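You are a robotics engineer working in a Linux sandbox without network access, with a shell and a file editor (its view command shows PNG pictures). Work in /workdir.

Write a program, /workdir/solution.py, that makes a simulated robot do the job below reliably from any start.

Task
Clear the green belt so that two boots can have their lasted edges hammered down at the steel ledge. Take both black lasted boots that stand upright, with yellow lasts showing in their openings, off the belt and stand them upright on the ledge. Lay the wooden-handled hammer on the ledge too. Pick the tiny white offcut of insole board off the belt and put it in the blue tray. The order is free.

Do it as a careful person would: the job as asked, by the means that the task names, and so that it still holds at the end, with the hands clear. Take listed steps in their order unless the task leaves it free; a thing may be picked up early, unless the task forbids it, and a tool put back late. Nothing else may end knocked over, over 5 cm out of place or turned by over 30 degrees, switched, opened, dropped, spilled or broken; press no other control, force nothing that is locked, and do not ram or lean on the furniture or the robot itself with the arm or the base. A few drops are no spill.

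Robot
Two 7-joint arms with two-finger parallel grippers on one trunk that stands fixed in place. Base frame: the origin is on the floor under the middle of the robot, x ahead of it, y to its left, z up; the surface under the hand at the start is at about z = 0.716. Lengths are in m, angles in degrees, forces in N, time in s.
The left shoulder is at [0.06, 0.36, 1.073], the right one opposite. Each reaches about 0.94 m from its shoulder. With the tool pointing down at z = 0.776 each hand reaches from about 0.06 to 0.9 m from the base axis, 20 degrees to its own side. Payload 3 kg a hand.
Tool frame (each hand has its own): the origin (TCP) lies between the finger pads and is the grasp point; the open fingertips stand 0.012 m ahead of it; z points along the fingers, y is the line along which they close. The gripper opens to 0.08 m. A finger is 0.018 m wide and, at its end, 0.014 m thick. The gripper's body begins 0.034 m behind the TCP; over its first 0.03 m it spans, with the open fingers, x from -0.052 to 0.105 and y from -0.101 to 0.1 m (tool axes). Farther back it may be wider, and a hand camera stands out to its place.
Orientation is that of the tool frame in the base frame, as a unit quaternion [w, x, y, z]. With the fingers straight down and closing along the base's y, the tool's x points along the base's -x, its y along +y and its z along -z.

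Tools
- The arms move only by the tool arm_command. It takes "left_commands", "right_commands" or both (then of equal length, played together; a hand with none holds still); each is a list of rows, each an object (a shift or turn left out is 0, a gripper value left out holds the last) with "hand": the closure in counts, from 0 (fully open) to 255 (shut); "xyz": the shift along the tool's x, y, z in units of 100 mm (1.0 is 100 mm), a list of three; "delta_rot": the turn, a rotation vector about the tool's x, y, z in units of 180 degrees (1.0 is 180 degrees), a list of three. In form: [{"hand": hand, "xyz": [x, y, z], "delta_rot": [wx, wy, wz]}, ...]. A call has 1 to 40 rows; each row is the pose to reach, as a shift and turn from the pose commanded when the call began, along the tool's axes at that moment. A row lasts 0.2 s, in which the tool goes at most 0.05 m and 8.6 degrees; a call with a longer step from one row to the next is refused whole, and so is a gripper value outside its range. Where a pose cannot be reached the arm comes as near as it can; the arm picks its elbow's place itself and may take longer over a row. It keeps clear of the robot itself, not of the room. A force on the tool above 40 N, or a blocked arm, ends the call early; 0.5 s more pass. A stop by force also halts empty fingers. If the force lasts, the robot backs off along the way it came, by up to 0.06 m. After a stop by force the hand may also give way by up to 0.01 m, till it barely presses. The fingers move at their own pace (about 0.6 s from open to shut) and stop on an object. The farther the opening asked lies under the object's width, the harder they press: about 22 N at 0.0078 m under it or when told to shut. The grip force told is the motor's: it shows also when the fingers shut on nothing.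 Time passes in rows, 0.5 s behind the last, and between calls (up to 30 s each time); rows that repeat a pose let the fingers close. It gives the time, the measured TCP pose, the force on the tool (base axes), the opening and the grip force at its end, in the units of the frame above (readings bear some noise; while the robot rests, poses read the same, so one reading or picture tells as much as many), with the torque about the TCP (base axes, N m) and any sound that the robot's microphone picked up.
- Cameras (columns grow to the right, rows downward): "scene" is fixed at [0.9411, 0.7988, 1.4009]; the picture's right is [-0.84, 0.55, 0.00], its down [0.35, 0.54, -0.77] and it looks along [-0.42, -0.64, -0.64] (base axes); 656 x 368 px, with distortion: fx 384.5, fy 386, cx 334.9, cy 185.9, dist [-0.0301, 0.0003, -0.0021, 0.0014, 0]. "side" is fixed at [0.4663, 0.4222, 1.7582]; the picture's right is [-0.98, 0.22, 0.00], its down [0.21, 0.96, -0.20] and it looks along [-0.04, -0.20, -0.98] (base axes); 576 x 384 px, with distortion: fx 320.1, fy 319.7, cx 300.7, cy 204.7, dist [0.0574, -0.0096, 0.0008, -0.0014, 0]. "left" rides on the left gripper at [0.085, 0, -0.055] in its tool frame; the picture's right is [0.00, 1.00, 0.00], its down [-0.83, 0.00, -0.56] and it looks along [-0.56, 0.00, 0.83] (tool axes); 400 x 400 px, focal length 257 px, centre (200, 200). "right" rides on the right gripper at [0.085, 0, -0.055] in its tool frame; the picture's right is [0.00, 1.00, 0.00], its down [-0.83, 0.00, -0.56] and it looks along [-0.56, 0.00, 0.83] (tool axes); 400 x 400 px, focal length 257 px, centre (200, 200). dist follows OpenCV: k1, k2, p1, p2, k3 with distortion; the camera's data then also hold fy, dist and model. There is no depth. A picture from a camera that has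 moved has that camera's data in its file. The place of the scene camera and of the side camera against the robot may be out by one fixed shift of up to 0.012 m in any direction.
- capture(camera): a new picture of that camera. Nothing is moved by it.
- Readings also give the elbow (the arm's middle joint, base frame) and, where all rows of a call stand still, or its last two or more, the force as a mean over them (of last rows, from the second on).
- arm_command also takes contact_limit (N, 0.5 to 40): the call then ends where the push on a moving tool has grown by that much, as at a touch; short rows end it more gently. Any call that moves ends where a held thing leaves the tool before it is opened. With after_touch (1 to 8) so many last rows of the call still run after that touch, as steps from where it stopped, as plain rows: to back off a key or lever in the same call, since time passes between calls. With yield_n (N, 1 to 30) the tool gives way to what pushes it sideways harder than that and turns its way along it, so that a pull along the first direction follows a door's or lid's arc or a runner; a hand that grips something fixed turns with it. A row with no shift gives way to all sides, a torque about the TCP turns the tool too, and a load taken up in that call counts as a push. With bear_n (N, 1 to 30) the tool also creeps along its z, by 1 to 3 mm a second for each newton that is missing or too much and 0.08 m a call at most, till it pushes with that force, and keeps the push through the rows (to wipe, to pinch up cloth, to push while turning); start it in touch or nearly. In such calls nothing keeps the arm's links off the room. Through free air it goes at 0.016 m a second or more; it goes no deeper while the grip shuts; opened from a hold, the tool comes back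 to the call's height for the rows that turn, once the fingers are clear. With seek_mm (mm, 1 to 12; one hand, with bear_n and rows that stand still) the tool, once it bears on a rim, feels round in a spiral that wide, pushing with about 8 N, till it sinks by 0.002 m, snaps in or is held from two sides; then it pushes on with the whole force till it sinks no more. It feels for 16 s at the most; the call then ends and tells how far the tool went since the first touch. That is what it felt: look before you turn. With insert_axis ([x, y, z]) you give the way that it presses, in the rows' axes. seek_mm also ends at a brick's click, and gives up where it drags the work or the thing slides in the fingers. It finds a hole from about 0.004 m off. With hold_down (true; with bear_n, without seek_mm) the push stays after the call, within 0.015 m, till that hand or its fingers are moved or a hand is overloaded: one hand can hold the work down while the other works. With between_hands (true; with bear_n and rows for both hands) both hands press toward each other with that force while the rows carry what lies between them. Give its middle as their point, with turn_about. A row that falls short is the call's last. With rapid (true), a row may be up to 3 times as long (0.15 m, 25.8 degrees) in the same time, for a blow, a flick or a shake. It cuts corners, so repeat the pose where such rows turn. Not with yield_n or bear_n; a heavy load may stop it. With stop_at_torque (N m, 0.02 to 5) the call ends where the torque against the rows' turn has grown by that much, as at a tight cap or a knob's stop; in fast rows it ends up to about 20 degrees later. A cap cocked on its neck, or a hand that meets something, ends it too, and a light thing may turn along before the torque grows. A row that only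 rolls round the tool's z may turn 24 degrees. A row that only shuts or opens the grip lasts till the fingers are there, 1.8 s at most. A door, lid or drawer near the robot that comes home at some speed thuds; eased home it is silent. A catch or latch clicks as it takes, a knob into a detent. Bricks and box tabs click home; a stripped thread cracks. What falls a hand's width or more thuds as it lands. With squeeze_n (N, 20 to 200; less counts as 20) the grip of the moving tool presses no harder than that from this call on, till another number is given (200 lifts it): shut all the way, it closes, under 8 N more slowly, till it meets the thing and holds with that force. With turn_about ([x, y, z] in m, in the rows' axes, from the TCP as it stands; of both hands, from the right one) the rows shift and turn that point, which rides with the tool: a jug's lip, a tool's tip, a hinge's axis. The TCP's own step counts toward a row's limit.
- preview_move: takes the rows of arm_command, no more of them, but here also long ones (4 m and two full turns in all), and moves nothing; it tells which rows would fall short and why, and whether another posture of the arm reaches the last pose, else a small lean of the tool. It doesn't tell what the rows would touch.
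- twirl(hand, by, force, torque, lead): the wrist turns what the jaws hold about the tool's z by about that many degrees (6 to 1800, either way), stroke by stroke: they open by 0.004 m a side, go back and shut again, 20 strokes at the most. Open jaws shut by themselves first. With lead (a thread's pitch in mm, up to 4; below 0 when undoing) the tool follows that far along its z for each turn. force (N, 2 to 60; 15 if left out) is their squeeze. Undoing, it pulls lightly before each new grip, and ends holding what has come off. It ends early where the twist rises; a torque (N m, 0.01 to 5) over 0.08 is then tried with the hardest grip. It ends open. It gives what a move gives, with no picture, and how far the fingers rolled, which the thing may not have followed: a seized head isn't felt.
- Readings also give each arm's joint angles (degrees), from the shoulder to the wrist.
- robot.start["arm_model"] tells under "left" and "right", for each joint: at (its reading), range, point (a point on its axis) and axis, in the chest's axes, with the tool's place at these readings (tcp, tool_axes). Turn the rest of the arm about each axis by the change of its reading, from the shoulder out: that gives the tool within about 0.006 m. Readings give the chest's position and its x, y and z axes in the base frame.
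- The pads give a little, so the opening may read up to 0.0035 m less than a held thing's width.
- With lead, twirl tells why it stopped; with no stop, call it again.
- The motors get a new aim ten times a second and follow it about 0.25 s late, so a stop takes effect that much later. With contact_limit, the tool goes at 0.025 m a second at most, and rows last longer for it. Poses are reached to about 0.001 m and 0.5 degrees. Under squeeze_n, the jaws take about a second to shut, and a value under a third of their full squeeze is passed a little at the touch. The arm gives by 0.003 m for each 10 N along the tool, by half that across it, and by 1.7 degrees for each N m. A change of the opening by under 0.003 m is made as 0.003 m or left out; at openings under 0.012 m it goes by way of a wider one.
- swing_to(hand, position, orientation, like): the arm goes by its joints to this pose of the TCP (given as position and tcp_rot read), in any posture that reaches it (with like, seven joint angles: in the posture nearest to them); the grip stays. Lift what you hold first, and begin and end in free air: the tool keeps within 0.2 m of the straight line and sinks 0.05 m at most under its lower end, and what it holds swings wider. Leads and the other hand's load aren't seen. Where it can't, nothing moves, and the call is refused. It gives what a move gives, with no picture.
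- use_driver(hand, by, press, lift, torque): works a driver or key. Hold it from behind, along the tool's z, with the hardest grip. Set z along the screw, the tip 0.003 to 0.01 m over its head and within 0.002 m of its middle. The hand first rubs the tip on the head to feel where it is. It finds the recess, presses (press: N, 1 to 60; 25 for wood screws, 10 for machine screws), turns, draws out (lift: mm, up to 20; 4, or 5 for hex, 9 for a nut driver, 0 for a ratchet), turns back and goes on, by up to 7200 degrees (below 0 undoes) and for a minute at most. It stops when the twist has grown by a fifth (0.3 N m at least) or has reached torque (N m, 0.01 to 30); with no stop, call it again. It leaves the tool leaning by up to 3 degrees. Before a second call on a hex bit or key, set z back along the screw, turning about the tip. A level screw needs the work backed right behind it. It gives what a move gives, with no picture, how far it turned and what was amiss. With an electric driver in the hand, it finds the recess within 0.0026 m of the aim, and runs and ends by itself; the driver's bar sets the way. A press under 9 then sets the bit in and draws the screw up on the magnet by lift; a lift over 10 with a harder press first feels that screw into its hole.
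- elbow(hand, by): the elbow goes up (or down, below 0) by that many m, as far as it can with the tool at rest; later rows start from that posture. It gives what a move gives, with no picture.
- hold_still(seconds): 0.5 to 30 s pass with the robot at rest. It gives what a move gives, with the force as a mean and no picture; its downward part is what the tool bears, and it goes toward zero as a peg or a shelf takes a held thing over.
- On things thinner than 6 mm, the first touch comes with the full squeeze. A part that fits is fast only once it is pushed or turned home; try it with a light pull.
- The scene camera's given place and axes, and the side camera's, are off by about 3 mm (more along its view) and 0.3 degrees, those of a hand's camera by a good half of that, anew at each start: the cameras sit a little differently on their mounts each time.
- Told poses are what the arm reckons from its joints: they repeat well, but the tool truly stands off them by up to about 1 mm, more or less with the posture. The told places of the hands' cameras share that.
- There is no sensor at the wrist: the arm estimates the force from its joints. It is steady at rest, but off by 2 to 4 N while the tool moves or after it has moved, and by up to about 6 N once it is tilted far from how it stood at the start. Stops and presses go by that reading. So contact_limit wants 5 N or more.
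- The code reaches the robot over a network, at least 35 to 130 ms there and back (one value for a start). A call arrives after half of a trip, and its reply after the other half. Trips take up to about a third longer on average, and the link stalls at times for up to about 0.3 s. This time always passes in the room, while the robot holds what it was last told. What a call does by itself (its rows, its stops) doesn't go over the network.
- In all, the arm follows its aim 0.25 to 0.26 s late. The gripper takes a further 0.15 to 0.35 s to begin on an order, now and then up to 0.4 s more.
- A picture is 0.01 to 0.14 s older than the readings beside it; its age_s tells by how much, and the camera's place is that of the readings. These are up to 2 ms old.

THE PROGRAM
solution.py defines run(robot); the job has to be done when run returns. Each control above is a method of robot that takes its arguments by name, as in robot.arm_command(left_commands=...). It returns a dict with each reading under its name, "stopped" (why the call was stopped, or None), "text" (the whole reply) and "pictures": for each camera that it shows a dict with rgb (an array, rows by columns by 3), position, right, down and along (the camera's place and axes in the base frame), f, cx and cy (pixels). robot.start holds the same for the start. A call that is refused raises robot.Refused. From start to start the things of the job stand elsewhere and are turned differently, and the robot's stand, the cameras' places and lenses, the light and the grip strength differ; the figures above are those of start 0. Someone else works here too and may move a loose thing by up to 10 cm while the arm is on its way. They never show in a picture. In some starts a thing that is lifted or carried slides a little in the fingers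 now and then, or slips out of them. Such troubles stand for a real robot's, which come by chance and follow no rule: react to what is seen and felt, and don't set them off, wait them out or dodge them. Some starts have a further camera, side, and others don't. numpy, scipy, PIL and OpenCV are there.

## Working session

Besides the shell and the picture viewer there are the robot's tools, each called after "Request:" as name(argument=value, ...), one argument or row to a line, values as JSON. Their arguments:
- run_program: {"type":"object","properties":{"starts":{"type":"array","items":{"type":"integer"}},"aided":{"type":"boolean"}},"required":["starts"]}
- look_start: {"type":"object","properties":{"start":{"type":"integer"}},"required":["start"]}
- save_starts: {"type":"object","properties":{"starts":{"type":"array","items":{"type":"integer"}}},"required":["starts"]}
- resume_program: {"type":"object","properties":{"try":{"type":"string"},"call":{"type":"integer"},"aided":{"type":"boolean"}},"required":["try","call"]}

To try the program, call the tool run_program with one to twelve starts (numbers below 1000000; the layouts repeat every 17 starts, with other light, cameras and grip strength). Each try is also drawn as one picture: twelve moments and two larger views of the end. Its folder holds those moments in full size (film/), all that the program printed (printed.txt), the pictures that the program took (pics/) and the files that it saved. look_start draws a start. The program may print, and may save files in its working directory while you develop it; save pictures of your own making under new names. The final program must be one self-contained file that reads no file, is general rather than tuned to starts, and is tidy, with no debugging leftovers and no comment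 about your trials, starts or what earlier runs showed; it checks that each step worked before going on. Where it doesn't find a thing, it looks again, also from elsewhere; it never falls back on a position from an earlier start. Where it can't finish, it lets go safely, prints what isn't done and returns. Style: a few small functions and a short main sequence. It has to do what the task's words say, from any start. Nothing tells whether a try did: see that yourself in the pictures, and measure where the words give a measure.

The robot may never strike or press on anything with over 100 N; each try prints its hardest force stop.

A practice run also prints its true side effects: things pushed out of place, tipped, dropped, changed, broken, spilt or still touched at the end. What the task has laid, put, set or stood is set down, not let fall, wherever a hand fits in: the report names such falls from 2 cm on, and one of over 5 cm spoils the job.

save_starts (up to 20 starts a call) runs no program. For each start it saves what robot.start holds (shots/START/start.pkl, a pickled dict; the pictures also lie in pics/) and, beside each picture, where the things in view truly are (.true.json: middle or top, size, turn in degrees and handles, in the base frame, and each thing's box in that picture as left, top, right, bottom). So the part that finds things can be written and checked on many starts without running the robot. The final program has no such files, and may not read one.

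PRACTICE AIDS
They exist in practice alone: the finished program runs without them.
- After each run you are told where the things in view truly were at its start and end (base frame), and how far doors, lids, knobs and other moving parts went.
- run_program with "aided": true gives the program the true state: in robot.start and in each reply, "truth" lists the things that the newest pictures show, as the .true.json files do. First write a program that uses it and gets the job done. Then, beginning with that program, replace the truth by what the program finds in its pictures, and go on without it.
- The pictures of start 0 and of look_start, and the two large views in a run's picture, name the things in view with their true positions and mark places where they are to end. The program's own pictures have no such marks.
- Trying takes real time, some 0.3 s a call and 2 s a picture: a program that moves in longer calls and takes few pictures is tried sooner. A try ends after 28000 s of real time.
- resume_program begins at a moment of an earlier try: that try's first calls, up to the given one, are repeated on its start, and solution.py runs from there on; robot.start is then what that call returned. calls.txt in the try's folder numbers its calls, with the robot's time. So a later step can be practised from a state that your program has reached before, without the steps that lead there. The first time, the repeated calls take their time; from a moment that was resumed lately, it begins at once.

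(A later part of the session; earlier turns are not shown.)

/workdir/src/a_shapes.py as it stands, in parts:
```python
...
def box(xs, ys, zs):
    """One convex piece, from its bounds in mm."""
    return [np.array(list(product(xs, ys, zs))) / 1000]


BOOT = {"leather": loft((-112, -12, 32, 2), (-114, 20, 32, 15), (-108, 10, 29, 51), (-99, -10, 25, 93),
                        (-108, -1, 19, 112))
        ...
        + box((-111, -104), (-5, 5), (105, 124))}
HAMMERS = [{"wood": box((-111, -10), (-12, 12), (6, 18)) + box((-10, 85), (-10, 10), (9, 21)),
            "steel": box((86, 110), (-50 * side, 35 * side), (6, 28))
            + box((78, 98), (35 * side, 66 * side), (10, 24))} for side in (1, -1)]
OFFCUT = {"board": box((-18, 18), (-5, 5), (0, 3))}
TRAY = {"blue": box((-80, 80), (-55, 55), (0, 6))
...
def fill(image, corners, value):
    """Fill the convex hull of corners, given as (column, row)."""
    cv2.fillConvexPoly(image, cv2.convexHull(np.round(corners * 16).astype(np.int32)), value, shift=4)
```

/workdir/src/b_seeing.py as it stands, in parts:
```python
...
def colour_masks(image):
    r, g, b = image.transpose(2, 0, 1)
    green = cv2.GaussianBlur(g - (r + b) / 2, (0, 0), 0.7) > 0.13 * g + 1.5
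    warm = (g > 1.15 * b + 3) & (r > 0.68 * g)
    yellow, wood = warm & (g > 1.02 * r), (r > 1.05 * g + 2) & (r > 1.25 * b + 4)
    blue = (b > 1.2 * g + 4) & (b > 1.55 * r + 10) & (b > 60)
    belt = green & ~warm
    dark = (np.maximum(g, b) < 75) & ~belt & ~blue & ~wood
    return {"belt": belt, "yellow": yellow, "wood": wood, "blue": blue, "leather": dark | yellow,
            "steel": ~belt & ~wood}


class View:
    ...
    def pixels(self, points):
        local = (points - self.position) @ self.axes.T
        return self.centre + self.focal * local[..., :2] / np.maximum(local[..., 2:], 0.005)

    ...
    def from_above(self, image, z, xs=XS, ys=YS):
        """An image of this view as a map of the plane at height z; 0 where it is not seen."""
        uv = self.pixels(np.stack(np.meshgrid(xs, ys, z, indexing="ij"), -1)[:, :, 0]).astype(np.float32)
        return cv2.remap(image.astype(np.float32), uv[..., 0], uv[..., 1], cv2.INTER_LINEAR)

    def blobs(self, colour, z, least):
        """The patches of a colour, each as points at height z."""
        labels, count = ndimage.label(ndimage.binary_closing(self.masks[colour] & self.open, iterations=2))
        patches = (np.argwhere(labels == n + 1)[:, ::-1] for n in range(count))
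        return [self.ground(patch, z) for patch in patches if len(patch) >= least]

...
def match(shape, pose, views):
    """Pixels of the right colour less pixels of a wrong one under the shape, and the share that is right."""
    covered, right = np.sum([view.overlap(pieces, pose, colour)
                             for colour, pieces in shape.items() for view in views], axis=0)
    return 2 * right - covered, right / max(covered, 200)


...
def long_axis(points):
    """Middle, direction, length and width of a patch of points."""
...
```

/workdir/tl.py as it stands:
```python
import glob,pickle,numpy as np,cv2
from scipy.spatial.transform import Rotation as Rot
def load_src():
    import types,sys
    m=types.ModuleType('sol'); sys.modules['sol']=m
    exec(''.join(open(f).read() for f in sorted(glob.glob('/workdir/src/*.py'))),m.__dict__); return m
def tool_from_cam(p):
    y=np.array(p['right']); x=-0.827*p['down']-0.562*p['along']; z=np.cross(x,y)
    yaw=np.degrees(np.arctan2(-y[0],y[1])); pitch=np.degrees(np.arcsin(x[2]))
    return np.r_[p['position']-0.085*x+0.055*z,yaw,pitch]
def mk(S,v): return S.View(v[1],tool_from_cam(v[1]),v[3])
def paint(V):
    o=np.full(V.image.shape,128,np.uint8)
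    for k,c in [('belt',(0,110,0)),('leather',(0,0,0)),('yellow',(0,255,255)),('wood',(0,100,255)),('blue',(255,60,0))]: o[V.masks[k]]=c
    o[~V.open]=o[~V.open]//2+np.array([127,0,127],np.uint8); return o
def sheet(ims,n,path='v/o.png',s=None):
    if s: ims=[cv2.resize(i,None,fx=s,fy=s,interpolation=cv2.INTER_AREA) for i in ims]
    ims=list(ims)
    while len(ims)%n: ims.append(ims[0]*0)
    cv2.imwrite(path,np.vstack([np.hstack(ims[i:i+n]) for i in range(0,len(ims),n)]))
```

View /workdir/v/o.png

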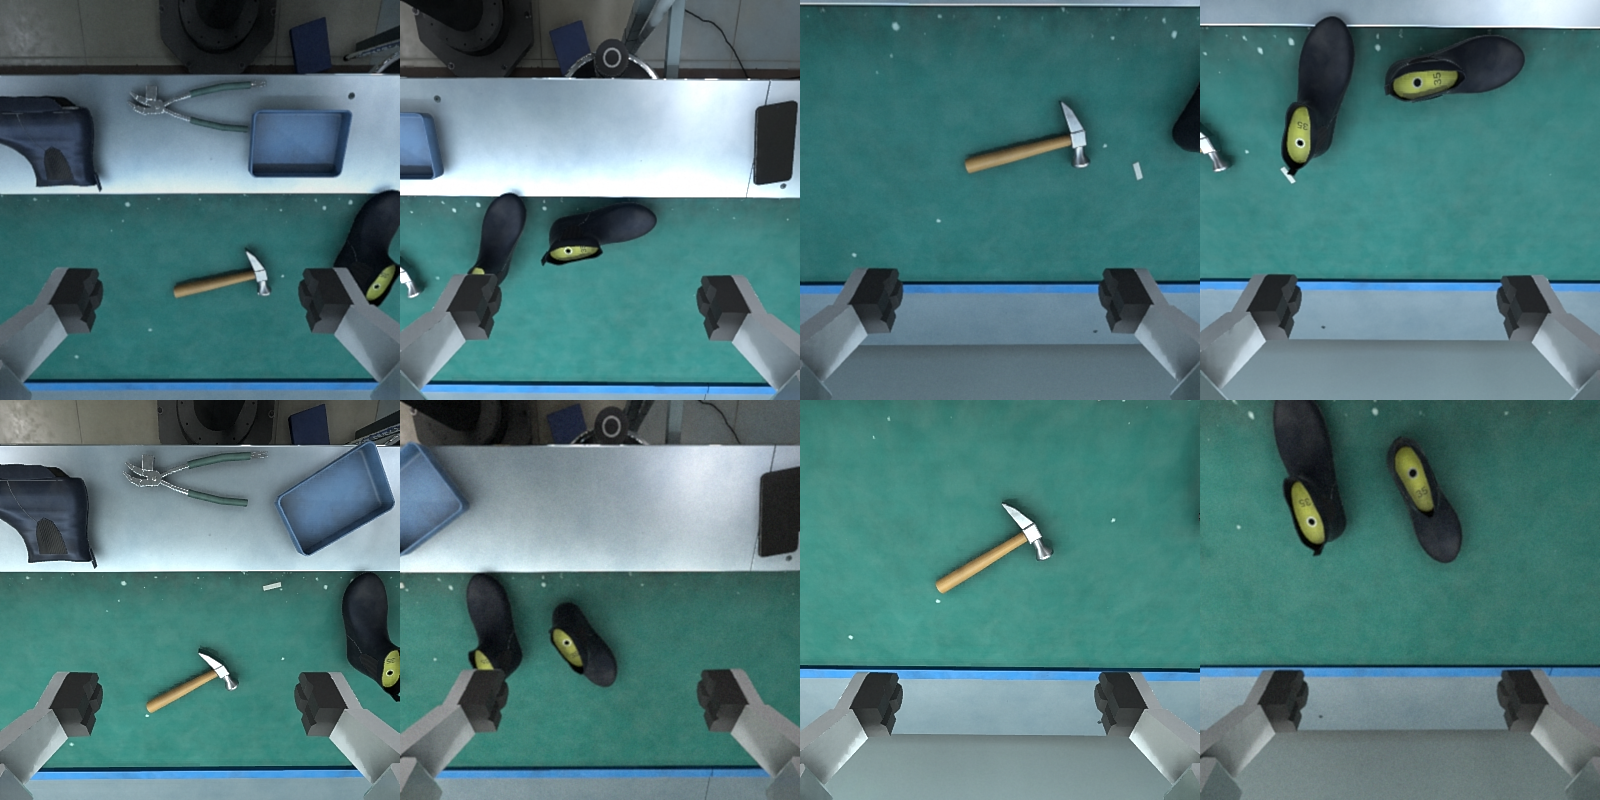

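View /workdir/start0/pics/000_scene.png

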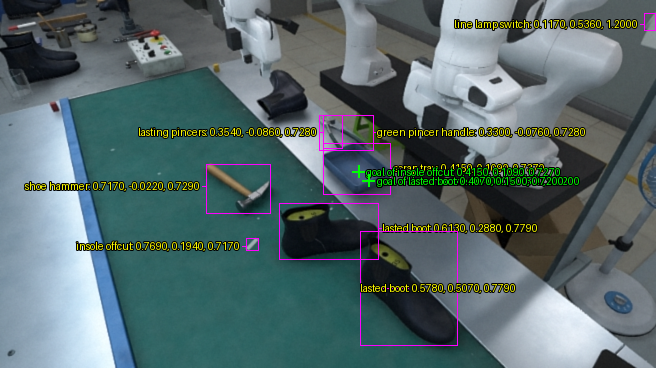

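```bash
cd /workdir; cat > src/c_finding.py <<'E'
# ---------------------------------------------------------------- finding

@dataclass(eq=False)
class Thing:
    name: str
    shape: dict
    pose: np.ndarray

    @property
    def pieces(self):
        return [piece for pieces in self.shape.values() for piece in pieces]


def fitted(name, shapes, seed_groups, views):
    """The things that match from these groups of seed poses, the best first and each only once."""
    found = []
    for seeds in seed_groups:
        ranked = sorted(product(shapes, seeds), key=lambda guess: -match(*guess, views)[0])
        for shape, seed in ranked[:len(shapes)]:
            pose, (score, _) = fit(shape, seed, views)
            if max(match(shape, pose, [view])[1] for view in views) > LEAST_MATCH[name]:
                found.append((score, Thing(name, shape, pose)))
    things = []
    for _, thing in sorted(found, key=lambda pair: -pair[0]):
        if all(np.linalg.norm(thing.pose[:2] - other.pose[:2]) > 0.06 for other in things):
            things.append(thing)
    return things


def find_boots(views):
    openings = [patch.mean(axis=0) for view in views for patch in view.blobs("yellow", BELT_Z + 0.1, 100)]
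    return fitted("boot", [BOOT], [[np.r_[put([[0.055, 0, 0]], [x, y, BELT_Z, yaw])[0], yaw]
                                    for yaw in range(-180, 180, 20)] for x, y, _ in openings], views)


def find_hammers(views):
    handles = [long_axis(patch) for view in views for patch in view.blobs("wood", BELT_Z + 0.015, 150)]
    return fitted("hammer", HAMMERS, [[np.r_[put([[0.013, 0, 0]], [x, y, BELT_Z, yaw + turn])[0], yaw + turn]
                                       for turn in (0, 180)] for (x, y, _), yaw, _, _ in handles], views)


def find_trays(views, edge):
    middles = [patch.mean(axis=0) for view in views for patch in view.blobs("blue", LEDGE_Z + 0.015, 600)]
    return fitted("tray", [TRAY], [[[x, y, LEDGE_Z, yaw] for yaw in range(0, 180, 15)]
                                   for x, y, _ in middles if edge - LEDGE_WIDTH < x < edge + 0.15], views)


LEAST_MATCH = {"boot": 0.85, "hammer": 0.7, "tray": 0.6}
E
cat > t_find.py <<'E'
import tl,pickle,glob,numpy as np,time
S=tl.load_src()
def cmp(th,T,name,sym=360):
    c=[t for t in T if t['name']==name]
    if not c: return 'notruth'
    t=min(c,key=lambda t:np.linalg.norm(np.array(t['centre'][:2])-th.pose[:2]))
    d=th.pose[:2]-t['centre'][:2]; a=np.radians(t['yaw'])
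    return '(%5.1f %5.1f %5.1f)'%(1000*(d@[np.cos(a),np.sin(a)]),1000*(d@[-np.sin(a),np.cos(a)]),(th.pose[3]-t['yaw']+sym/2)%sym-sym/2)
if __name__=='__main__':
  for f in sorted(glob.glob('runs/007_*/survey.pkl')):
    V,T=pickle.load(open(f,'rb')); vs=[tl.mk(S,v) for v in V]
    edge=[t for t in T if t['name']=='steel ledge'][0]['top'][0]+0.12
    t0=time.time(); o=[f[9:16]]
    for fn,name,sym in((lambda:S.find_boots(vs),'lasted boot',360),(lambda:S.find_hammers(vs),'shoe hammer',360),(lambda:S.find_trays(vs,edge),'scrap tray',180)):
        for th in fn(): o+=[th.name[0],cmp(th,T,name,sym),'%.2f'%max(S.match(th.shape,th.pose,[v])[1] for v in vs)]
    print(*o,'%.1fs'%(time.time()-t0))
E
python t_find.py
```

```text
start17 b (  0.2  -0.5  -1.7) 0.95 b (  2.1  -0.5  -1.0) 0.96 h (-12.3  -8.7   0.8) 0.70 t ( -5.8   2.0  -0.3) 0.77 0.8s
start19 b ( -3.5  -2.5  -1.4) 0.97 b (  0.6   3.4  -1.7) 0.93 h ( -4.3  -7.5  -1.0) 0.89 t ( -6.5  -4.2  -0.2) 0.86 1.1s
start20 b ( -1.8   0.9  -1.4) 0.97 b ( -2.1  -0.1  -2.2) 0.98 h ( -7.7  -8.7  -0.3) 0.77 t ( -0.2  -3.0  -0.6) 0.86 0.9s
start22 b (  1.4   0.1  -1.5) 0.94 b ( -2.0  -0.1  -1.0) 0.93 t ( -5.2   1.6  -1.5) 0.95 0.8s
start23 b ( -2.8   2.3  -1.7) 0.97 b (  1.7  -0.0  -0.2) 0.93 t ( -4.6   0.9  -1.1) 0.81 0.8s
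start24 b ( -1.2   3.8  -1.4) 0.91 b (  0.8   0.1  -1.4) 0.91 h (-10.6  -6.5  -0.1) 0.74 t ( -3.3   2.2  -1.5) 0.79 1.0s
start27 b ( -1.4  -0.2  -1.4) 0.97 b (  1.1  -0.4  -1.0) 0.93 h (-11.6 -12.3   0.0) 0.80 t (  1.1   0.7   1.0) 0.77 1.1s
start28 b ( -2.9  -3.0  -1.7) 0.97 b (  4.2  -1.5  -2.2) 0.97 h (-14.2  -9.2   0.6) 0.71 t ( -4.9  -1.2  -0.0) 0.78 0.9s
start29 b (  2.6   0.2  -1.0) 0.96 b (  0.2   1.3   0.4) 0.95 h (-11.8  -8.8  -0.3) 0.79 t (  1.6   3.7  -0.3) 0.81 0.8s
start30 b (  0.9   2.9  -0.9) 0.95 b ( -2.1  -0.8  -0.7) 0.95 h ( -9.9  -9.6   0.4) 0.74 t ( -0.6  -2.1  -0.2) 0.81 0.9s
start31 b ( -1.0  -0.4  -0.5) 0.97 b (  3.4   1.9  -0.2) 0.96 t ( -0.9  -0.4  -2.4) 0.83 0.9s
start33 b (  0.5   1.7  -1.3) 0.98 b ( -0.7   1.6  -1.2) 0.91 h (-11.9  -9.7   1.2) 0.77 t ( -1.1   3.8  -0.4) 0.80 1.1s
```

```bash
cd /workdir; cat > t_ov.py <<'E'
import tl,pickle,glob,numpy as np,cv2
S=tl.load_src()
def outline(im,V,shape,pose,k=1,col=(0,0,255)):
    for pcs in shape.values():
        m=np.zeros(im.shape[:2],np.uint8)
        for p in pcs: S.fill(m,(V.pixels(S.put(p,pose))+0.5)*k-0.5,1)
        cs,_=cv2.findContours(m,cv2.RETR_LIST,cv2.CHAIN_APPROX_NONE); cv2.drawContours(im,cs,-1,col,1)
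def crop(V,rgb,shape,pose,half,size=400,extra=None):
    k=4; im=cv2.resize(rgb[...,::-1],None,fx=k,fy=k,interpolation=cv2.INTER_CUBIC)
    outline(im,V,shape,pose,k)
    if extra is not None: outline(im,V,shape,extra,k,(0,255,255))
    c=V.pixels(np.array(pose[:3])[None])[0]*k; r=half*V.focal/np.linalg.norm(V.position-pose[:3])*k
    M=np.array([[size/2/r,0,size/2-c[0]*size/2/r],[0,size/2/r,size/2-c[1]*size/2/r]])
    return cv2.warpAffine(im,M,(size,size),flags=cv2.INTER_AREA)
if __name__=='__main__':
  ims=[]
  for s in (17,22,23,31):
    V,T=pickle.load(open(f'runs/007_start{s}/survey.pkl','rb'))
    t=[t for t in T if t['name']=='shoe hammer'][0]; v=V[2]; W=tl.mk(S,v)
    p=S.put([[0,-0.009,0]],[*t['centre'][:2],S.BELT_Z,t['yaw']])[0]; p=np.r_[p,t['yaw']]
    ims.append(crop(W,v[1]['rgb'],S.HAMMERS[0],p,0.14))
    ims.append(crop(W,tl.paint(W)[...,::-1],S.HAMMERS[0],p,0.14))
  V=pickle.load(open('runs/006_start1/views.pkl','rb'))
  for i in (20,21,22,23):
    v=V[i]; t=[t for t in v[2] if t['name']=='shoe hammer'][0]; W=tl.mk(S,v)
    p=S.put([[0,-0.009,0]],[*t['centre'][:2],S.BELT_Z,t['yaw']])[0]; p=np.r_[p,t['yaw']]
    for rgb in (v[1]['rgb'],):
        im=rgb[...,::-1].copy(); outline(im,W,S.HAMMERS[0],p); ims.append(im)
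  tl.sheet(ims,4)
E
python t_ov.py
```

```text
(no output)
```

View /workdir/v/o.png

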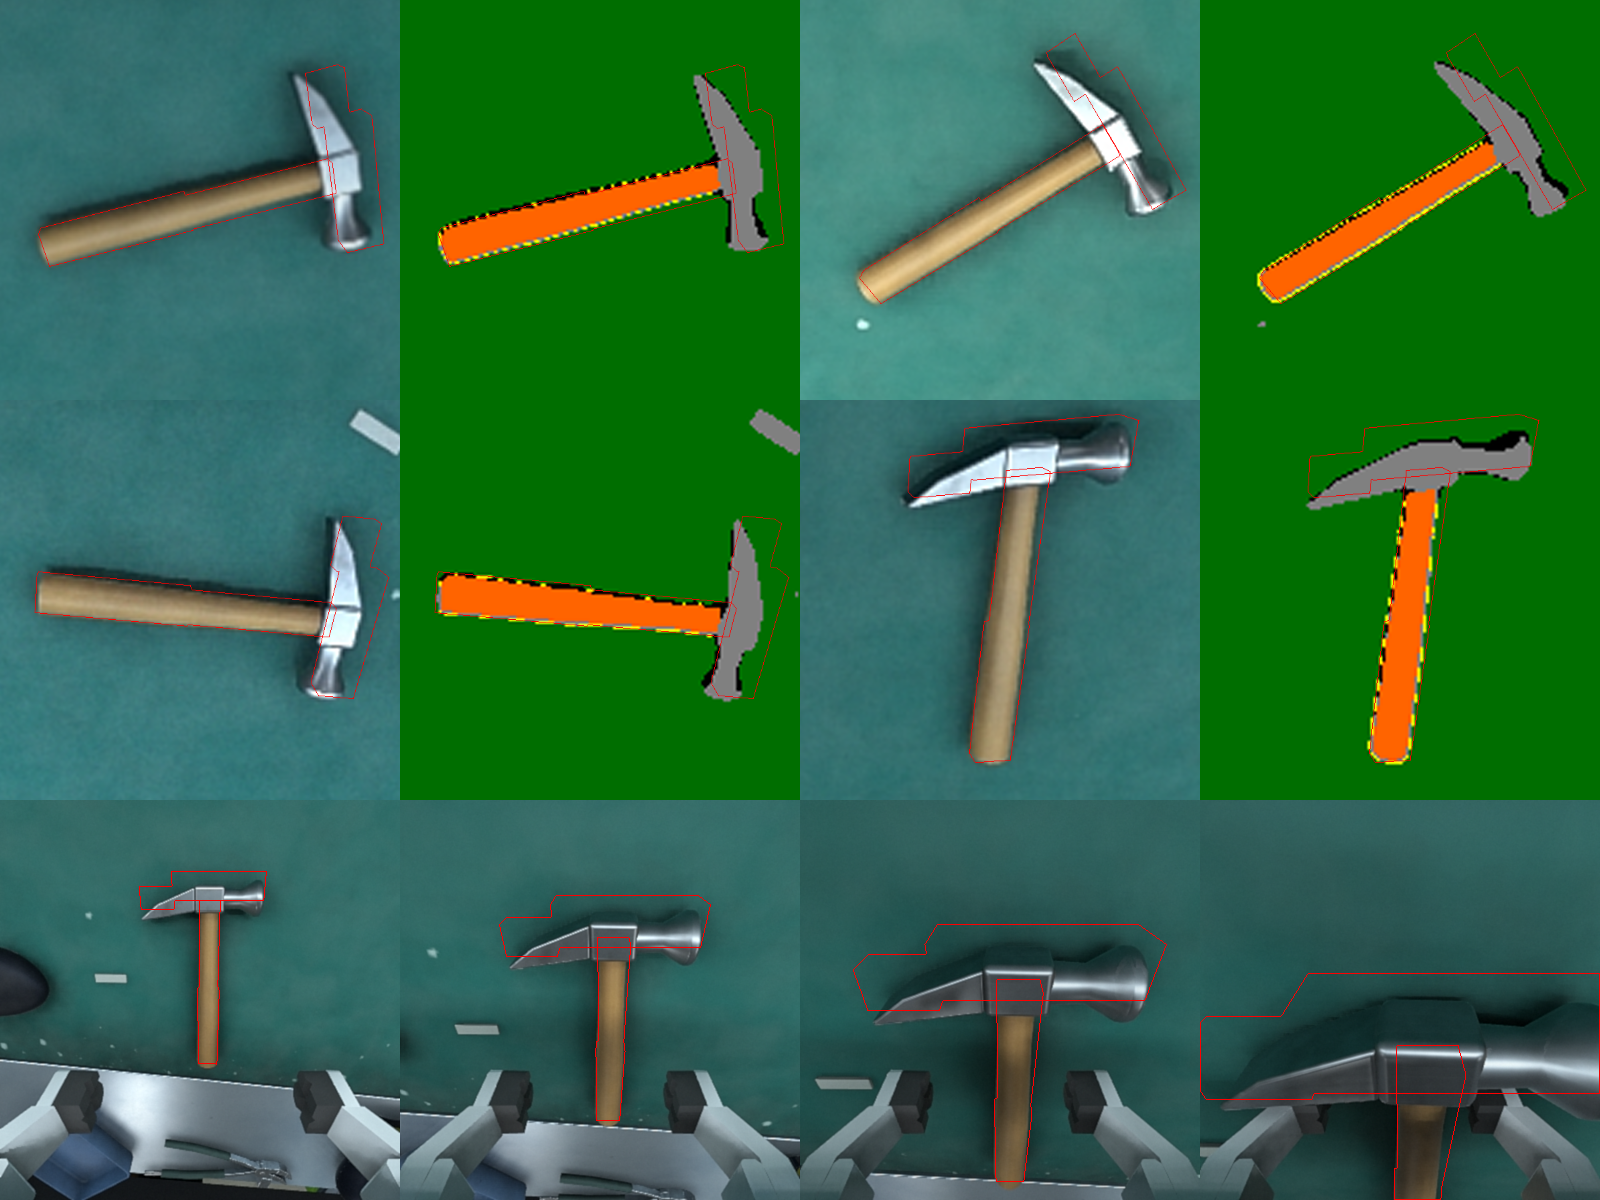

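```bash
cd /workdir; python - <<'E'
import re
s=open('src/a_shapes.py').read()
old=s[s.index('HAMMERS = '):s.index('OFFCUT = ')]
new='''HAMMERS = [{"wood": hull(box([-111], (-11, 11), (4, 17)), box([75], (-9, 9), (9, 21))),
            "steel": hull(box((77, 98), [-12 * side, 13 * side], (6, 25)), box((68, 73), [67 * side], (8, 22)))
            + hull(box((81, 94), [-12 * side], (9, 21)), box((76, 99), [-49 * side], (5, 25)))} for side in (1, -1)]
'''
s=s.replace(old,new).replace('''BOOT = {''','''def hull(*parts):
    """One convex piece round several."""
    return [np.vstack([piece for part in parts for piece in part])]


BOOT = {''')
open('src/a_shapes.py','w').write(s)
s=open('src/b_seeing.py').read()
s=s.replace('''"wood": wood, "blue": blue, "leather": dark | yellow,
            "steel": ~belt & ~wood}''','''"brown": wood, "blue": blue, "leather": dark | yellow,
            "wood": wood | warm, "steel": ~belt & ~wood}''')
open('src/b_seeing.py','w').write(s)
s=open('src/c_finding.py').read()
s=s.replace('view.blobs("wood"','view.blobs("brown"')
open('src/c_finding.py','w').write(s)
s=open('tl.py').read()
s=s.replace("('wood',","('brown',")
open('tl.py','w').write(s)
E
python t_find.py
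python - <<'E'
import tl,pickle,numpy as np,cv2
from t_ov import *
ims=[]
for s in (17,19,22,28):
    V,T=pickle.load(open(f'runs/007_start{s}/survey.pkl','rb'))
    t=[t for t in T if t['name']=='scrap tray'][0]; v=V[0] if t['centre'][1]<0.22 else V[1]; W=tl.mk(S,v)
    p=np.r_[t['centre'][:2],S.LEDGE_Z,t['yaw']]
    ims.append(crop(W,v[1]['rgb'],S.TRAY,p,0.14))
    ims.append(crop(W,tl.paint(W)[...,::-1],S.TRAY,p,0.14))
V=pickle.load(open('runs/006_start1/views.pkl','rb'))
for i in (31,33,34,35):
    v=V[i]; t=[t for t in v[2] if t['name']=='scrap tray']; W=tl.mk(S,v)
    im=v[1]['rgb'][...,::-1].copy()
    if t: outline(im,W,S.TRAY,np.r_[t[0]['centre'][:2],S.LEDGE_Z,t[0]['yaw']])
    ims.append(im)
tl.sheet(ims,4)
E
```

```text
start17 b (  0.2  -0.5  -1.7) 0.95 b (  2.1  -0.5  -1.0) 0.96 h ( -0.3  -8.1  -0.0) 0.91 t ( -5.8   2.0  -0.3) 0.77 0.8s
start19 b ( -3.5  -2.5  -1.4) 0.97 b (  0.6   3.4  -1.7) 0.93 h (  5.1  -9.7  -0.1) 0.95 t ( -6.5  -4.2  -0.2) 0.86 1.1s
start20 b ( -1.8   0.9  -1.4) 0.97 b ( -2.1  -0.1  -2.2) 0.98 h (  2.7  -8.2  -0.8) 0.95 t ( -0.2  -3.0  -0.6) 0.86 0.8s
start22 b (  1.4   0.1  -1.5) 0.94 b ( -2.0  -0.1  -1.0) 0.93 h ( -1.6  -9.3  -1.0) 0.93 t ( -5.2   1.6  -1.5) 0.95 0.8s
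start23 b ( -2.8   2.3  -1.7) 0.97 b (  1.7  -0.0  -0.2) 0.93 h (  1.4 -10.8  -0.8) 0.88 t ( -4.6   0.9  -1.1) 0.81 0.8s
start24 b ( -1.2   3.8  -1.4) 0.91 b (  0.8   0.1  -1.4) 0.91 h (  0.3  -7.9  -0.5) 0.94 t ( -3.3   2.2  -1.5) 0.79 0.9s
start27 b ( -1.4  -0.2  -1.4) 0.97 b (  1.1  -0.4  -1.0) 0.93 h ( -0.2 -12.0  -0.3) 0.97 t (  1.1   0.7   1.0) 0.77 1.0s
start28 b ( -2.9  -3.0  -1.7) 0.97 b (  4.2  -1.5  -2.2) 0.97 h ( -1.2  -7.8  -0.6) 0.86 t ( -4.9  -1.2  -0.0) 0.78 0.9s
start29 b (  2.6   0.2  -1.0) 0.96 b (  0.2   1.3   0.4) 0.95 h ( -0.8 -10.3  -0.6) 0.96 t (  1.6   3.7  -0.3) 0.81 0.8s
start30 b (  0.9   2.9  -0.9) 0.95 b ( -2.1  -0.8  -0.7) 0.95 h (  2.1  -9.1   0.2) 0.95 t ( -0.6  -2.1  -0.2) 0.81 0.9s
start31 b ( -1.0  -0.4  -0.5) 0.97 b (  3.4   1.9  -0.2) 0.96 h (  0.7  -8.4  -0.1) 0.87 t ( -0.9  -0.4  -2.4) 0.83 0.9s
start33 b (  0.5   1.7  -1.3) 0.98 b ( -0.7   1.6  -1.2) 0.91 h (  0.1  -8.7  -0.2) 0.90 t ( -1.1   3.8  -0.4) 0.80 1.0s
```

View /workdir/v/o.png

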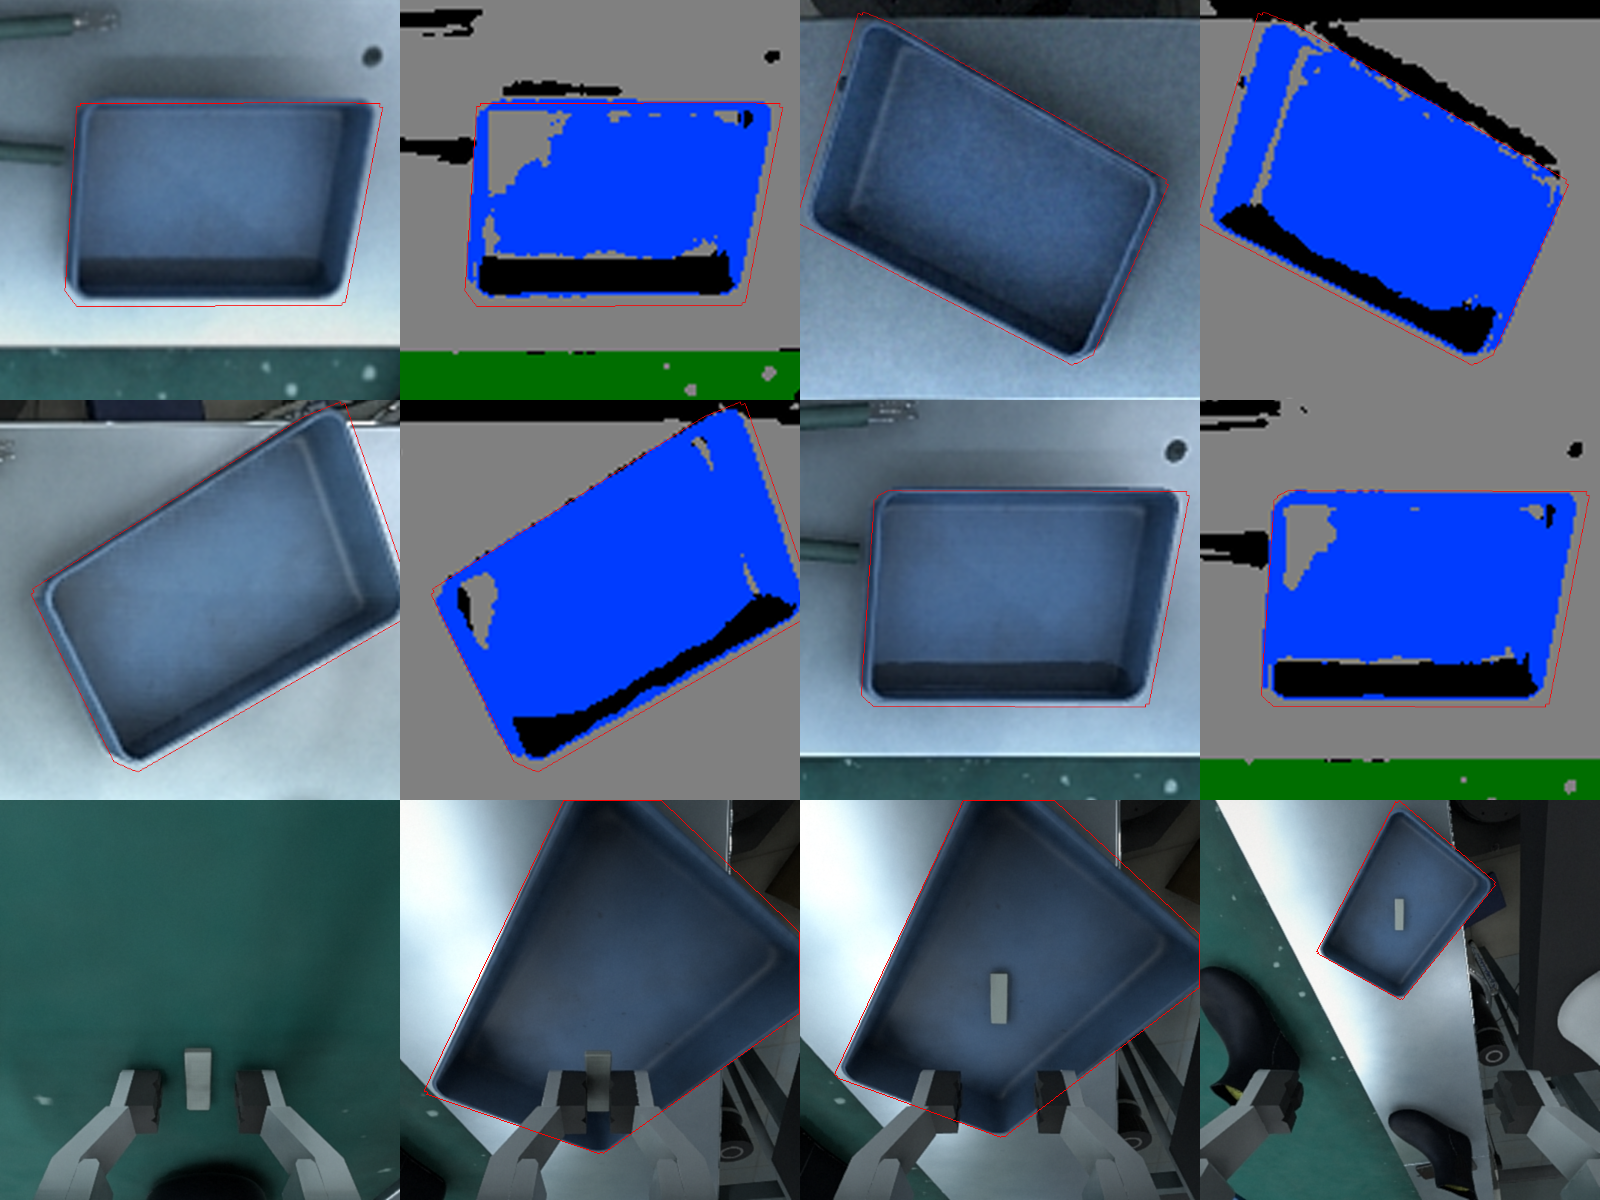

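```bash
cd /workdir; cat >> src/c_finding.py <<'E'


def find_offcuts(views):
    """Light strips of the offcut's size on a plain ground, the most distinct first."""
    xs, ys = np.arange(XS[0], XS[-1], 0.001), np.arange(YS[0], YS[-1], 0.001)
    found = []
    for view in views:
        red = view.from_above(np.clip(view.image[..., 0], 1, 255), BELT_Z + 0.002, xs, ys)
        seen = view.from_above(view.open, BELT_Z + 0.002, xs, ys) > 0.99
        ground = cv2.medianBlur(red.astype(np.uint8), 41).astype(np.float32)
        labels, _ = ndimage.label(seen & (red > 1.3 * ground + 6))
        for n, window in enumerate(ndimage.find_objects(labels)):
            patch = labels[window] == n + 1
            if not 200 < patch.sum() < 1200:
                continue
            light = (red - ground)[window]
            cells = np.argwhere(patch & (light > 0.5 * np.percentile(light[patch], 80)))
            middle, yaw, length, width = long_axis((cells + [w.start for w in window]) * 0.001 + [xs[0], ys[0]])
            pose = np.r_[middle, BELT_Z, yaw]
            rim = np.clip(((put(OFFCUT_RIM, pose)[:, :2] - [xs[0], ys[0]]) / 0.001).astype(int), 0, np.subtract(red.shape, 1))
            rim = red[tuple(rim.T)][seen[tuple(rim.T)]]
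            if 0.031 < length < 0.043 and 0.007 < width < 0.015 and len(rim) > 12:
                contrast = np.median(red[window][patch]) / np.percentile(rim, 85)
                if contrast > 1.2 and len(cells) * 1e-6 > 0.85 * length * width:
                    found.append((contrast, Thing("offcut", OFFCUT, pose), length, width))
    return sorted(found, key=lambda pair: -pair[0])


OFFCUT_RIM = np.array([(x, y, 0) for x in range(-24, 25, 6) for y in (-11, 11)]
                      + [(x, y, 0) for x in (-24, 24) for y in (-5, 0, 5)]) / 1000
E
cat > t_off.py <<'E'
import tl,pickle,glob,numpy as np,time
from t_find import cmp,S
for f in sorted(glob.glob('runs/007_*/survey.pkl')):
    V,T=pickle.load(open(f,'rb')); vs=[tl.mk(S,v) for v in V]
    t0=time.time(); o=[f[9:16]]
    for c,th,l,w in S.find_offcuts(vs): o+=[cmp(th,T,'insole offcut',180),'c%.1f %.0fx%.0f'%(c,l*1e3,w*1e3)]
    print(*o,'%.1fs'%(time.time()-t0))
for f in sorted(glob.glob('runs/006_*/views.pkl')):
    V=pickle.load(open(f,'rb')); print(f)
    for i,v in enumerate(V):
        if 'axes' in v[1] or 'dist' in v[1] and np.any(v[1]['dist']): continue
        o=[]
        for c,th,l,w in S.find_offcuts([tl.mk(S,v)]): o+=[cmp(th,v[2],'insole offcut',180),'c%.1f %.0fx%.0f'%(c,l*1e3,w*1e3)]
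        if 'offcut' in v[0] or 'end' in v[0] or (o and ('notruth' in o or len(o)>2)): print('  ',i,v[0],*o)
E
python t_off.py
```

```text
start17 (  1.8  -0.6  -0.2) c2.6 36x11 ( -1.9   3.0  -0.8) c2.4 37x11 0.7s
start19 (  2.1  -2.6  -0.8) c2.9 36x10 (  3.4   6.5  -0.2) c2.9 35x10 (  4.4   7.7  -0.6) c2.6 35x10 0.5s
start20 (  0.5   1.1   0.0) c2.9 36x10 (  2.3   0.1  -0.3) c2.5 36x11 (  0.2  -3.4  -0.8) c2.4 36x11 (-195.8 460.0  -7.8) c1.9 38x15 0.5s
start22 (  3.0  -2.0  -0.2) c2.5 36x10 0.5s
start23 ( -1.9   2.1   0.5) c3.1 35x10 (  0.9  -0.4  -0.9) c3.0 35x10 (  2.2   1.3  -0.5) c2.6 36x10 ( -1.0  -0.0  -0.5) c2.6 36x11 0.5s
start24 ( -0.9  -0.6  -0.1) c3.0 36x10 (  2.4  -2.3  -0.2) c3.0 36x11 (  1.8  -2.0   0.3) c2.3 36x11 (  0.1   0.2  -0.1) c2.3 36x11 0.5s
start27 (  1.8  -3.0   0.9) c2.7 36x10 ( -3.4  -3.8   2.1) c2.6 37x11 0.5s
start28 (  2.8  -1.0  -0.3) c3.0 36x10 (  2.9  -1.1   0.1) c2.6 36x10 0.5s
start29 (-97.1 225.9  47.9) c3.9 40x8 (  1.1  -0.5  -0.5) c2.9 36x10 (  0.8   1.8   0.1) c2.9 35x10 (  2.7  -1.9   0.0) c2.6 37x10 (  0.2   1.5   0.2) c2.5 36x11 0.5s
start30 (  0.5  -0.1  -0.3) c2.9 35x10 (  1.1   1.8  -1.5) c2.3 36x11 0.5s
start31 ( -1.1  -1.7  -0.0) c3.2 36x10 ( -1.3  -2.5   0.1) c2.6 36x10 0.5s
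start33 ( -1.2   1.1   0.1) c2.8 36x11 ( -1.0   2.4   0.6) c2.3 37x12 0.6s
runs/006_start1/views.pkl
   11 placed boot1 ( -5.9   2.3   0.9) c2.0 37x11 (-121.0 -97.1  22.3) c1.4 42x12
   20 over shoe hammer ( -0.3   1.2  -0.0) c3.4 36x10 (-177.5 322.1 -29.0) c1.6 41x11
   28 over insole offcut (  0.7   0.1   0.2) c3.3 36x10
   29 hover insole offcut (  1.3  -0.4   0.3) c3.6 36x10
   30 low insole offcut (  1.4  -0.6   0.3) c3.5 36x10
   31 at insole offcut (  0.6  -0.5   0.1) c3.6 37x10
   32 held insole offcut
   33 carried insole offcut
   34 left insole offcut (  6.8  -0.9  -0.3) c1.9 38x10
   35 placed insole offcut (  3.4  -1.0  -0.1) c2.1 37x10
   36 end (  3.3  -0.0  -0.2) c2.1 36x10
   37 end
runs/006_start2/views.pkl
   35 over insole offcut ( -2.2  -3.5  -0.4) c3.6 37x10
   36 hover insole offcut ( -2.2  -3.1   0.1) c3.4 36x10
runs/006_start4/views.pkl
   22 over boot0 (  3.2  -2.9   0.4) c3.0 36x10 (-95.3 -86.5  32.9) c2.9 38x14
   29 placed boot0 ( -2.4  -4.9   1.3) c2.1 36x12 ( 20.2 596.3 -85.7) c1.6 40x15
   38 over insole offcut (  0.3  -0.6   0.6) c3.4 36x10
   39 hover insole offcut (  0.4  -0.5   0.6) c3.3 36x10
runs/006_start9/views.pkl
   38 over insole offcut (  1.1   1.1  -0.7) c3.1 36x10
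   39 hover insole offcut (  0.7   0.7  -0.2) c3.3 36x10
   40 low insole offcut (  0.5   0.4  -0.3) c3.3 36x10
   41 at insole offcut ( -0.0   0.6  -0.3) c2.7 37x10
   42 held insole offcut
   43 carried insole offcut
   44 left insole offcut ( -7.1   1.1  -0.4) c1.9 39x11
   45 placed insole offcut ( -2.8   1.3  -0.7) c2.0 37x10
   46 end ( -4.3  -3.5  -0.2) c2.0 35x10
   47 end (  3.1   6.5  -1.7) c1.7 33x10
```

```bash
cd /workdir; cat > t_free.py <<'E'
import tl,pickle,glob,numpy as np,cv2
from scipy import ndimage
S=tl.load_src(); XS,YS,CELL=S.XS,S.YS,S.CELL
def find_edge(views):
    xs=np.arange(0.25,0.8,0.001)
    steps=[]
    for view in views:
        belt=view.from_above(view.masks['belt']&view.open,S.LEDGE_Z,xs)>0.5
        steel=view.from_above(~view.masks['belt']&~view.masks['leather']&view.open,S.LEDGE_Z,xs)>0.5
        for b,s in zip(belt.T,steel.T):
            pass
        # belt for 3 cm ahead, steel for 3 cm behind
        ahead=ndimage.uniform_filter1d(belt.astype(float),30,axis=0,origin=-15)
        behind=ndimage.uniform_filter1d(steel.astype(float),30,axis=0,origin=14)
        sc=ahead+behind
        steps+=list(xs[sc.argmax(0)][sc.max(0)>1.8])
    return np.median(steps),len(steps)
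def plain(view):
    grey=np.log(cv2.GaussianBlur(view.image.mean(axis=2),(0,0),0.8)+8)
    edges=np.hypot(*np.gradient(grey))>0.05
    return ~edges&~view.masks['leather']&~view.masks['belt']&~view.masks['blue']&~view.masks['wood']&view.open
ims=[]
for f in sorted(glob.glob('runs/007_*/survey.pkl')):
    V,T=pickle.load(open(f,'rb')); vs=[tl.mk(S,v) for v in V]
    te=[t for t in T if t['name']=='steel ledge'][0]['top'][0]+0.12
    e,n=find_edge(vs); print(f[9:16],round(e-te,4),n)
    free=np.max([v.from_above(plain(v),S.LEDGE_Z) for v in vs[:2]],axis=0)>0.9
    rgb=np.max([np.dstack([v.from_above(v.image[...,c],S.LEDGE_Z) for c in (2,1,0)]) for v in vs[:2]],axis=0).clip(0,255).astype(np.uint8)
    o=rgb.copy(); o[~free]=o[~free]//2+np.array([0,0,127],np.uint8)
    i=int((e-0.26-XS[0])/CELL); ims.append(o[i:i+75])
tl.sheet(ims,2,s=2)
E
python t_free.py
```

```text
start17 -0.008 410
start19 -0.009 354
start20 -0.007 338
start22 -0.009 343
start23 -0.009 474
start24 -0.008 354
start27 -0.008 516
start28 -0.007 353
start29 -0.008 320
start30 -0.008 395
start31 -0.009 340
start33 -0.009 463
```

View /workdir/v/o.png

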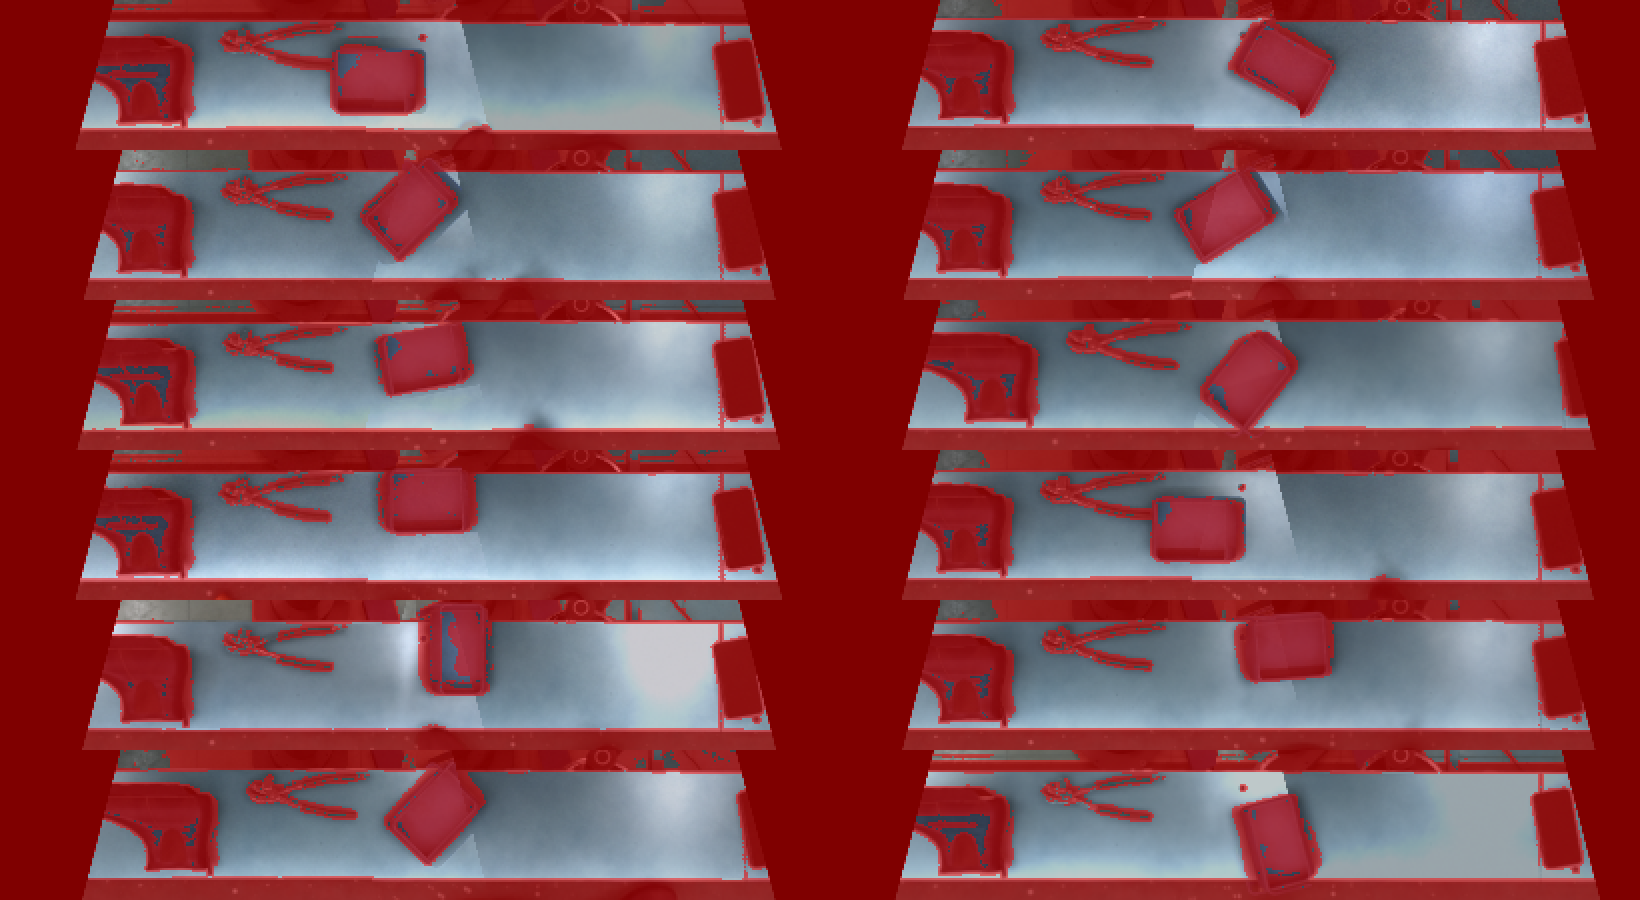

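```bash
cd /workdir; cat > /tmp/p.py <<'E'
import tl,pickle,glob,numpy as np,cv2
S=tl.load_src()
V,T=pickle.load(open('runs/007_start22/survey.pkl','rb')); vs=[tl.mk(S,v) for v in V]
xl=[t for t in T if t['name']=='steel ledge'][0]['top'][0]
for v,y in((vs[0],-0.1),(vs[1],0.6)):
  for x0 in(0.1,-0.115):
    xs=xl+np.arange(x0,x0+0.03,0.002); ys=np.arange(y,y+0.05,0.002)
    print(np.round(xs-xl,3))
    for c in range(2): print(v.from_above(v.image[...,c],0.72,xs,ys).mean(1).round())
E
python /tmp/p.py 2>/dev/null || PYTHONPATH=. python /tmp/p.py; cat runs/008_start27/printed.txt | cut -c1-200 | head -40
```

```text
[0.1   0.102 0.104 0.106 0.108 0.11  0.112 0.114 0.116 0.118 0.12  0.122
 0.124 0.126 0.128]
[153. 155. 159. 146.  88.  45.  38.  39.  39.  40.  43.  44.  43.  42.
  43.]
[179. 180. 179. 162. 108.  71.  68.  71.  72.  73.  77.  78.  77.  76.
  77.]
[-0.115 -0.113 -0.111 -0.109 -0.107 -0.105 -0.103 -0.101 -0.099 -0.097
 -0.095 -0.093 -0.091 -0.089 -0.087]
[22. 25. 56. 80. 75. 73. 72. 71. 69. 65. 61. 56. 52. 48. 47.]
[25. 30. 67. 96. 91. 89. 89. 87. 84. 80. 75. 70. 66. 64. 64.]
[0.1   0.102 0.104 0.106 0.108 0.11  0.112 0.114 0.116 0.118 0.12  0.122
 0.124 0.126 0.128]
[157. 159. 163. 166. 150. 102.  54.  39.  38.  38.  39.  40.  41.  41.
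  42.]
[185. 187. 190. 190. 171. 120.  73.  62.  64.  67.  70.  72.  73.  73.
  74.]
[-0.115 -0.113 -0.111 -0.109 -0.107 -0.105 -0.103 -0.101 -0.099 -0.097
 -0.095 -0.093 -0.091 -0.089 -0.087]
[ 54.  54.  67. 102. 135. 147. 148. 148. 149. 150. 150. 151. 151. 151.
 152.]
[ 62.  62.  78. 118. 155. 169. 170. 170. 171. 172. 173. 173. 174. 174.
 174.]
0.45 0.58 [-8.5, 5.4, -20.3, 147.6] [0.161, 0.404, 1.3799]
0.45 0.61 [-10.7, 7.8, -21.2, 144.3] [0.1709, 0.411, 1.3761]
0.45 0.64 [-13.2, 10.0, -21.6, 141.5] [0.1798, 0.4191, 1.371]
0.45 0.67 [-12.4, 12.8, -25.1, 138.0] [0.192, 0.425, 1.3649]
0.45 0.7 [-15.0, 15.6, -25.1, 133.7] [0.203, 0.435, 1.3568]
0.45 0.73 [-17.9, 18.5, -24.9, 129.5] [0.2121, 0.4459, 1.349]
0.45 0.76 [-20.9, 21.3, -24.5, 125.4] [0.22, 0.4579, 1.3398]
0.45 0.79 [-23.9, 24.3, -24.1, 120.4] [0.228, 0.471, 1.33]
0.45 0.82 [-26.2, 27.6, -24.0, 115.4] [0.2361, 0.4839, 1.3181]
0.45 0.85 [-29.7, 30.9, -23.2, 109.7] [0.2409, 0.5012, 1.3051]
  STOP stopped in row 5 (left hand): the arm was blocked (forearm on something outside); the commanded pose
0.45 0.88 [-26.4, 33.8, -27.9, 106.3] [0.2539, 0.5001, 1.2949]
0.38 0.58 [2.2, -3.6, -37.8, 158.5] [0.1068, 0.4091, 1.392]
0.38 0.61 [1.4, -0.6, -39.6, 155.2] [0.1212, 0.4111, 1.3899]
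0.38 0.64 [-0.2, 2.9, -40.2, 151.7] [0.1379, 0.414, 1.385]
0.38 0.67 [-2.7, 6.4, -40.0, 148.0] [0.1559, 0.4181, 1.3801]
0.38 0.7 [-5.9, 9.9, -39.2, 143.8] [0.172, 0.4238, 1.3728]
0.38 0.73 [-9.5, 13.7, -38.0, 139.1] [0.1883, 0.4332, 1.365]
0.38 0.76 [-11.1, 17.4, -38.8, 134.7] [0.2029, 0.4409, 1.355]
0.38 0.79 [-14.9, 20.9, -37.5, 129.5] [0.2149, 0.453, 1.345]
0.38 0.82 [-18.6, 24.4, -36.2, 124.4] [0.2259, 0.4669, 1.3331]
0.38 0.85 [-22.1, 27.8, -35.2, 119.0] [0.234, 0.482, 1.3211]
0.38 0.88 [-25.8, 31.5, -34.1, 113.0] [0.2409, 0.499, 1.3069]
```

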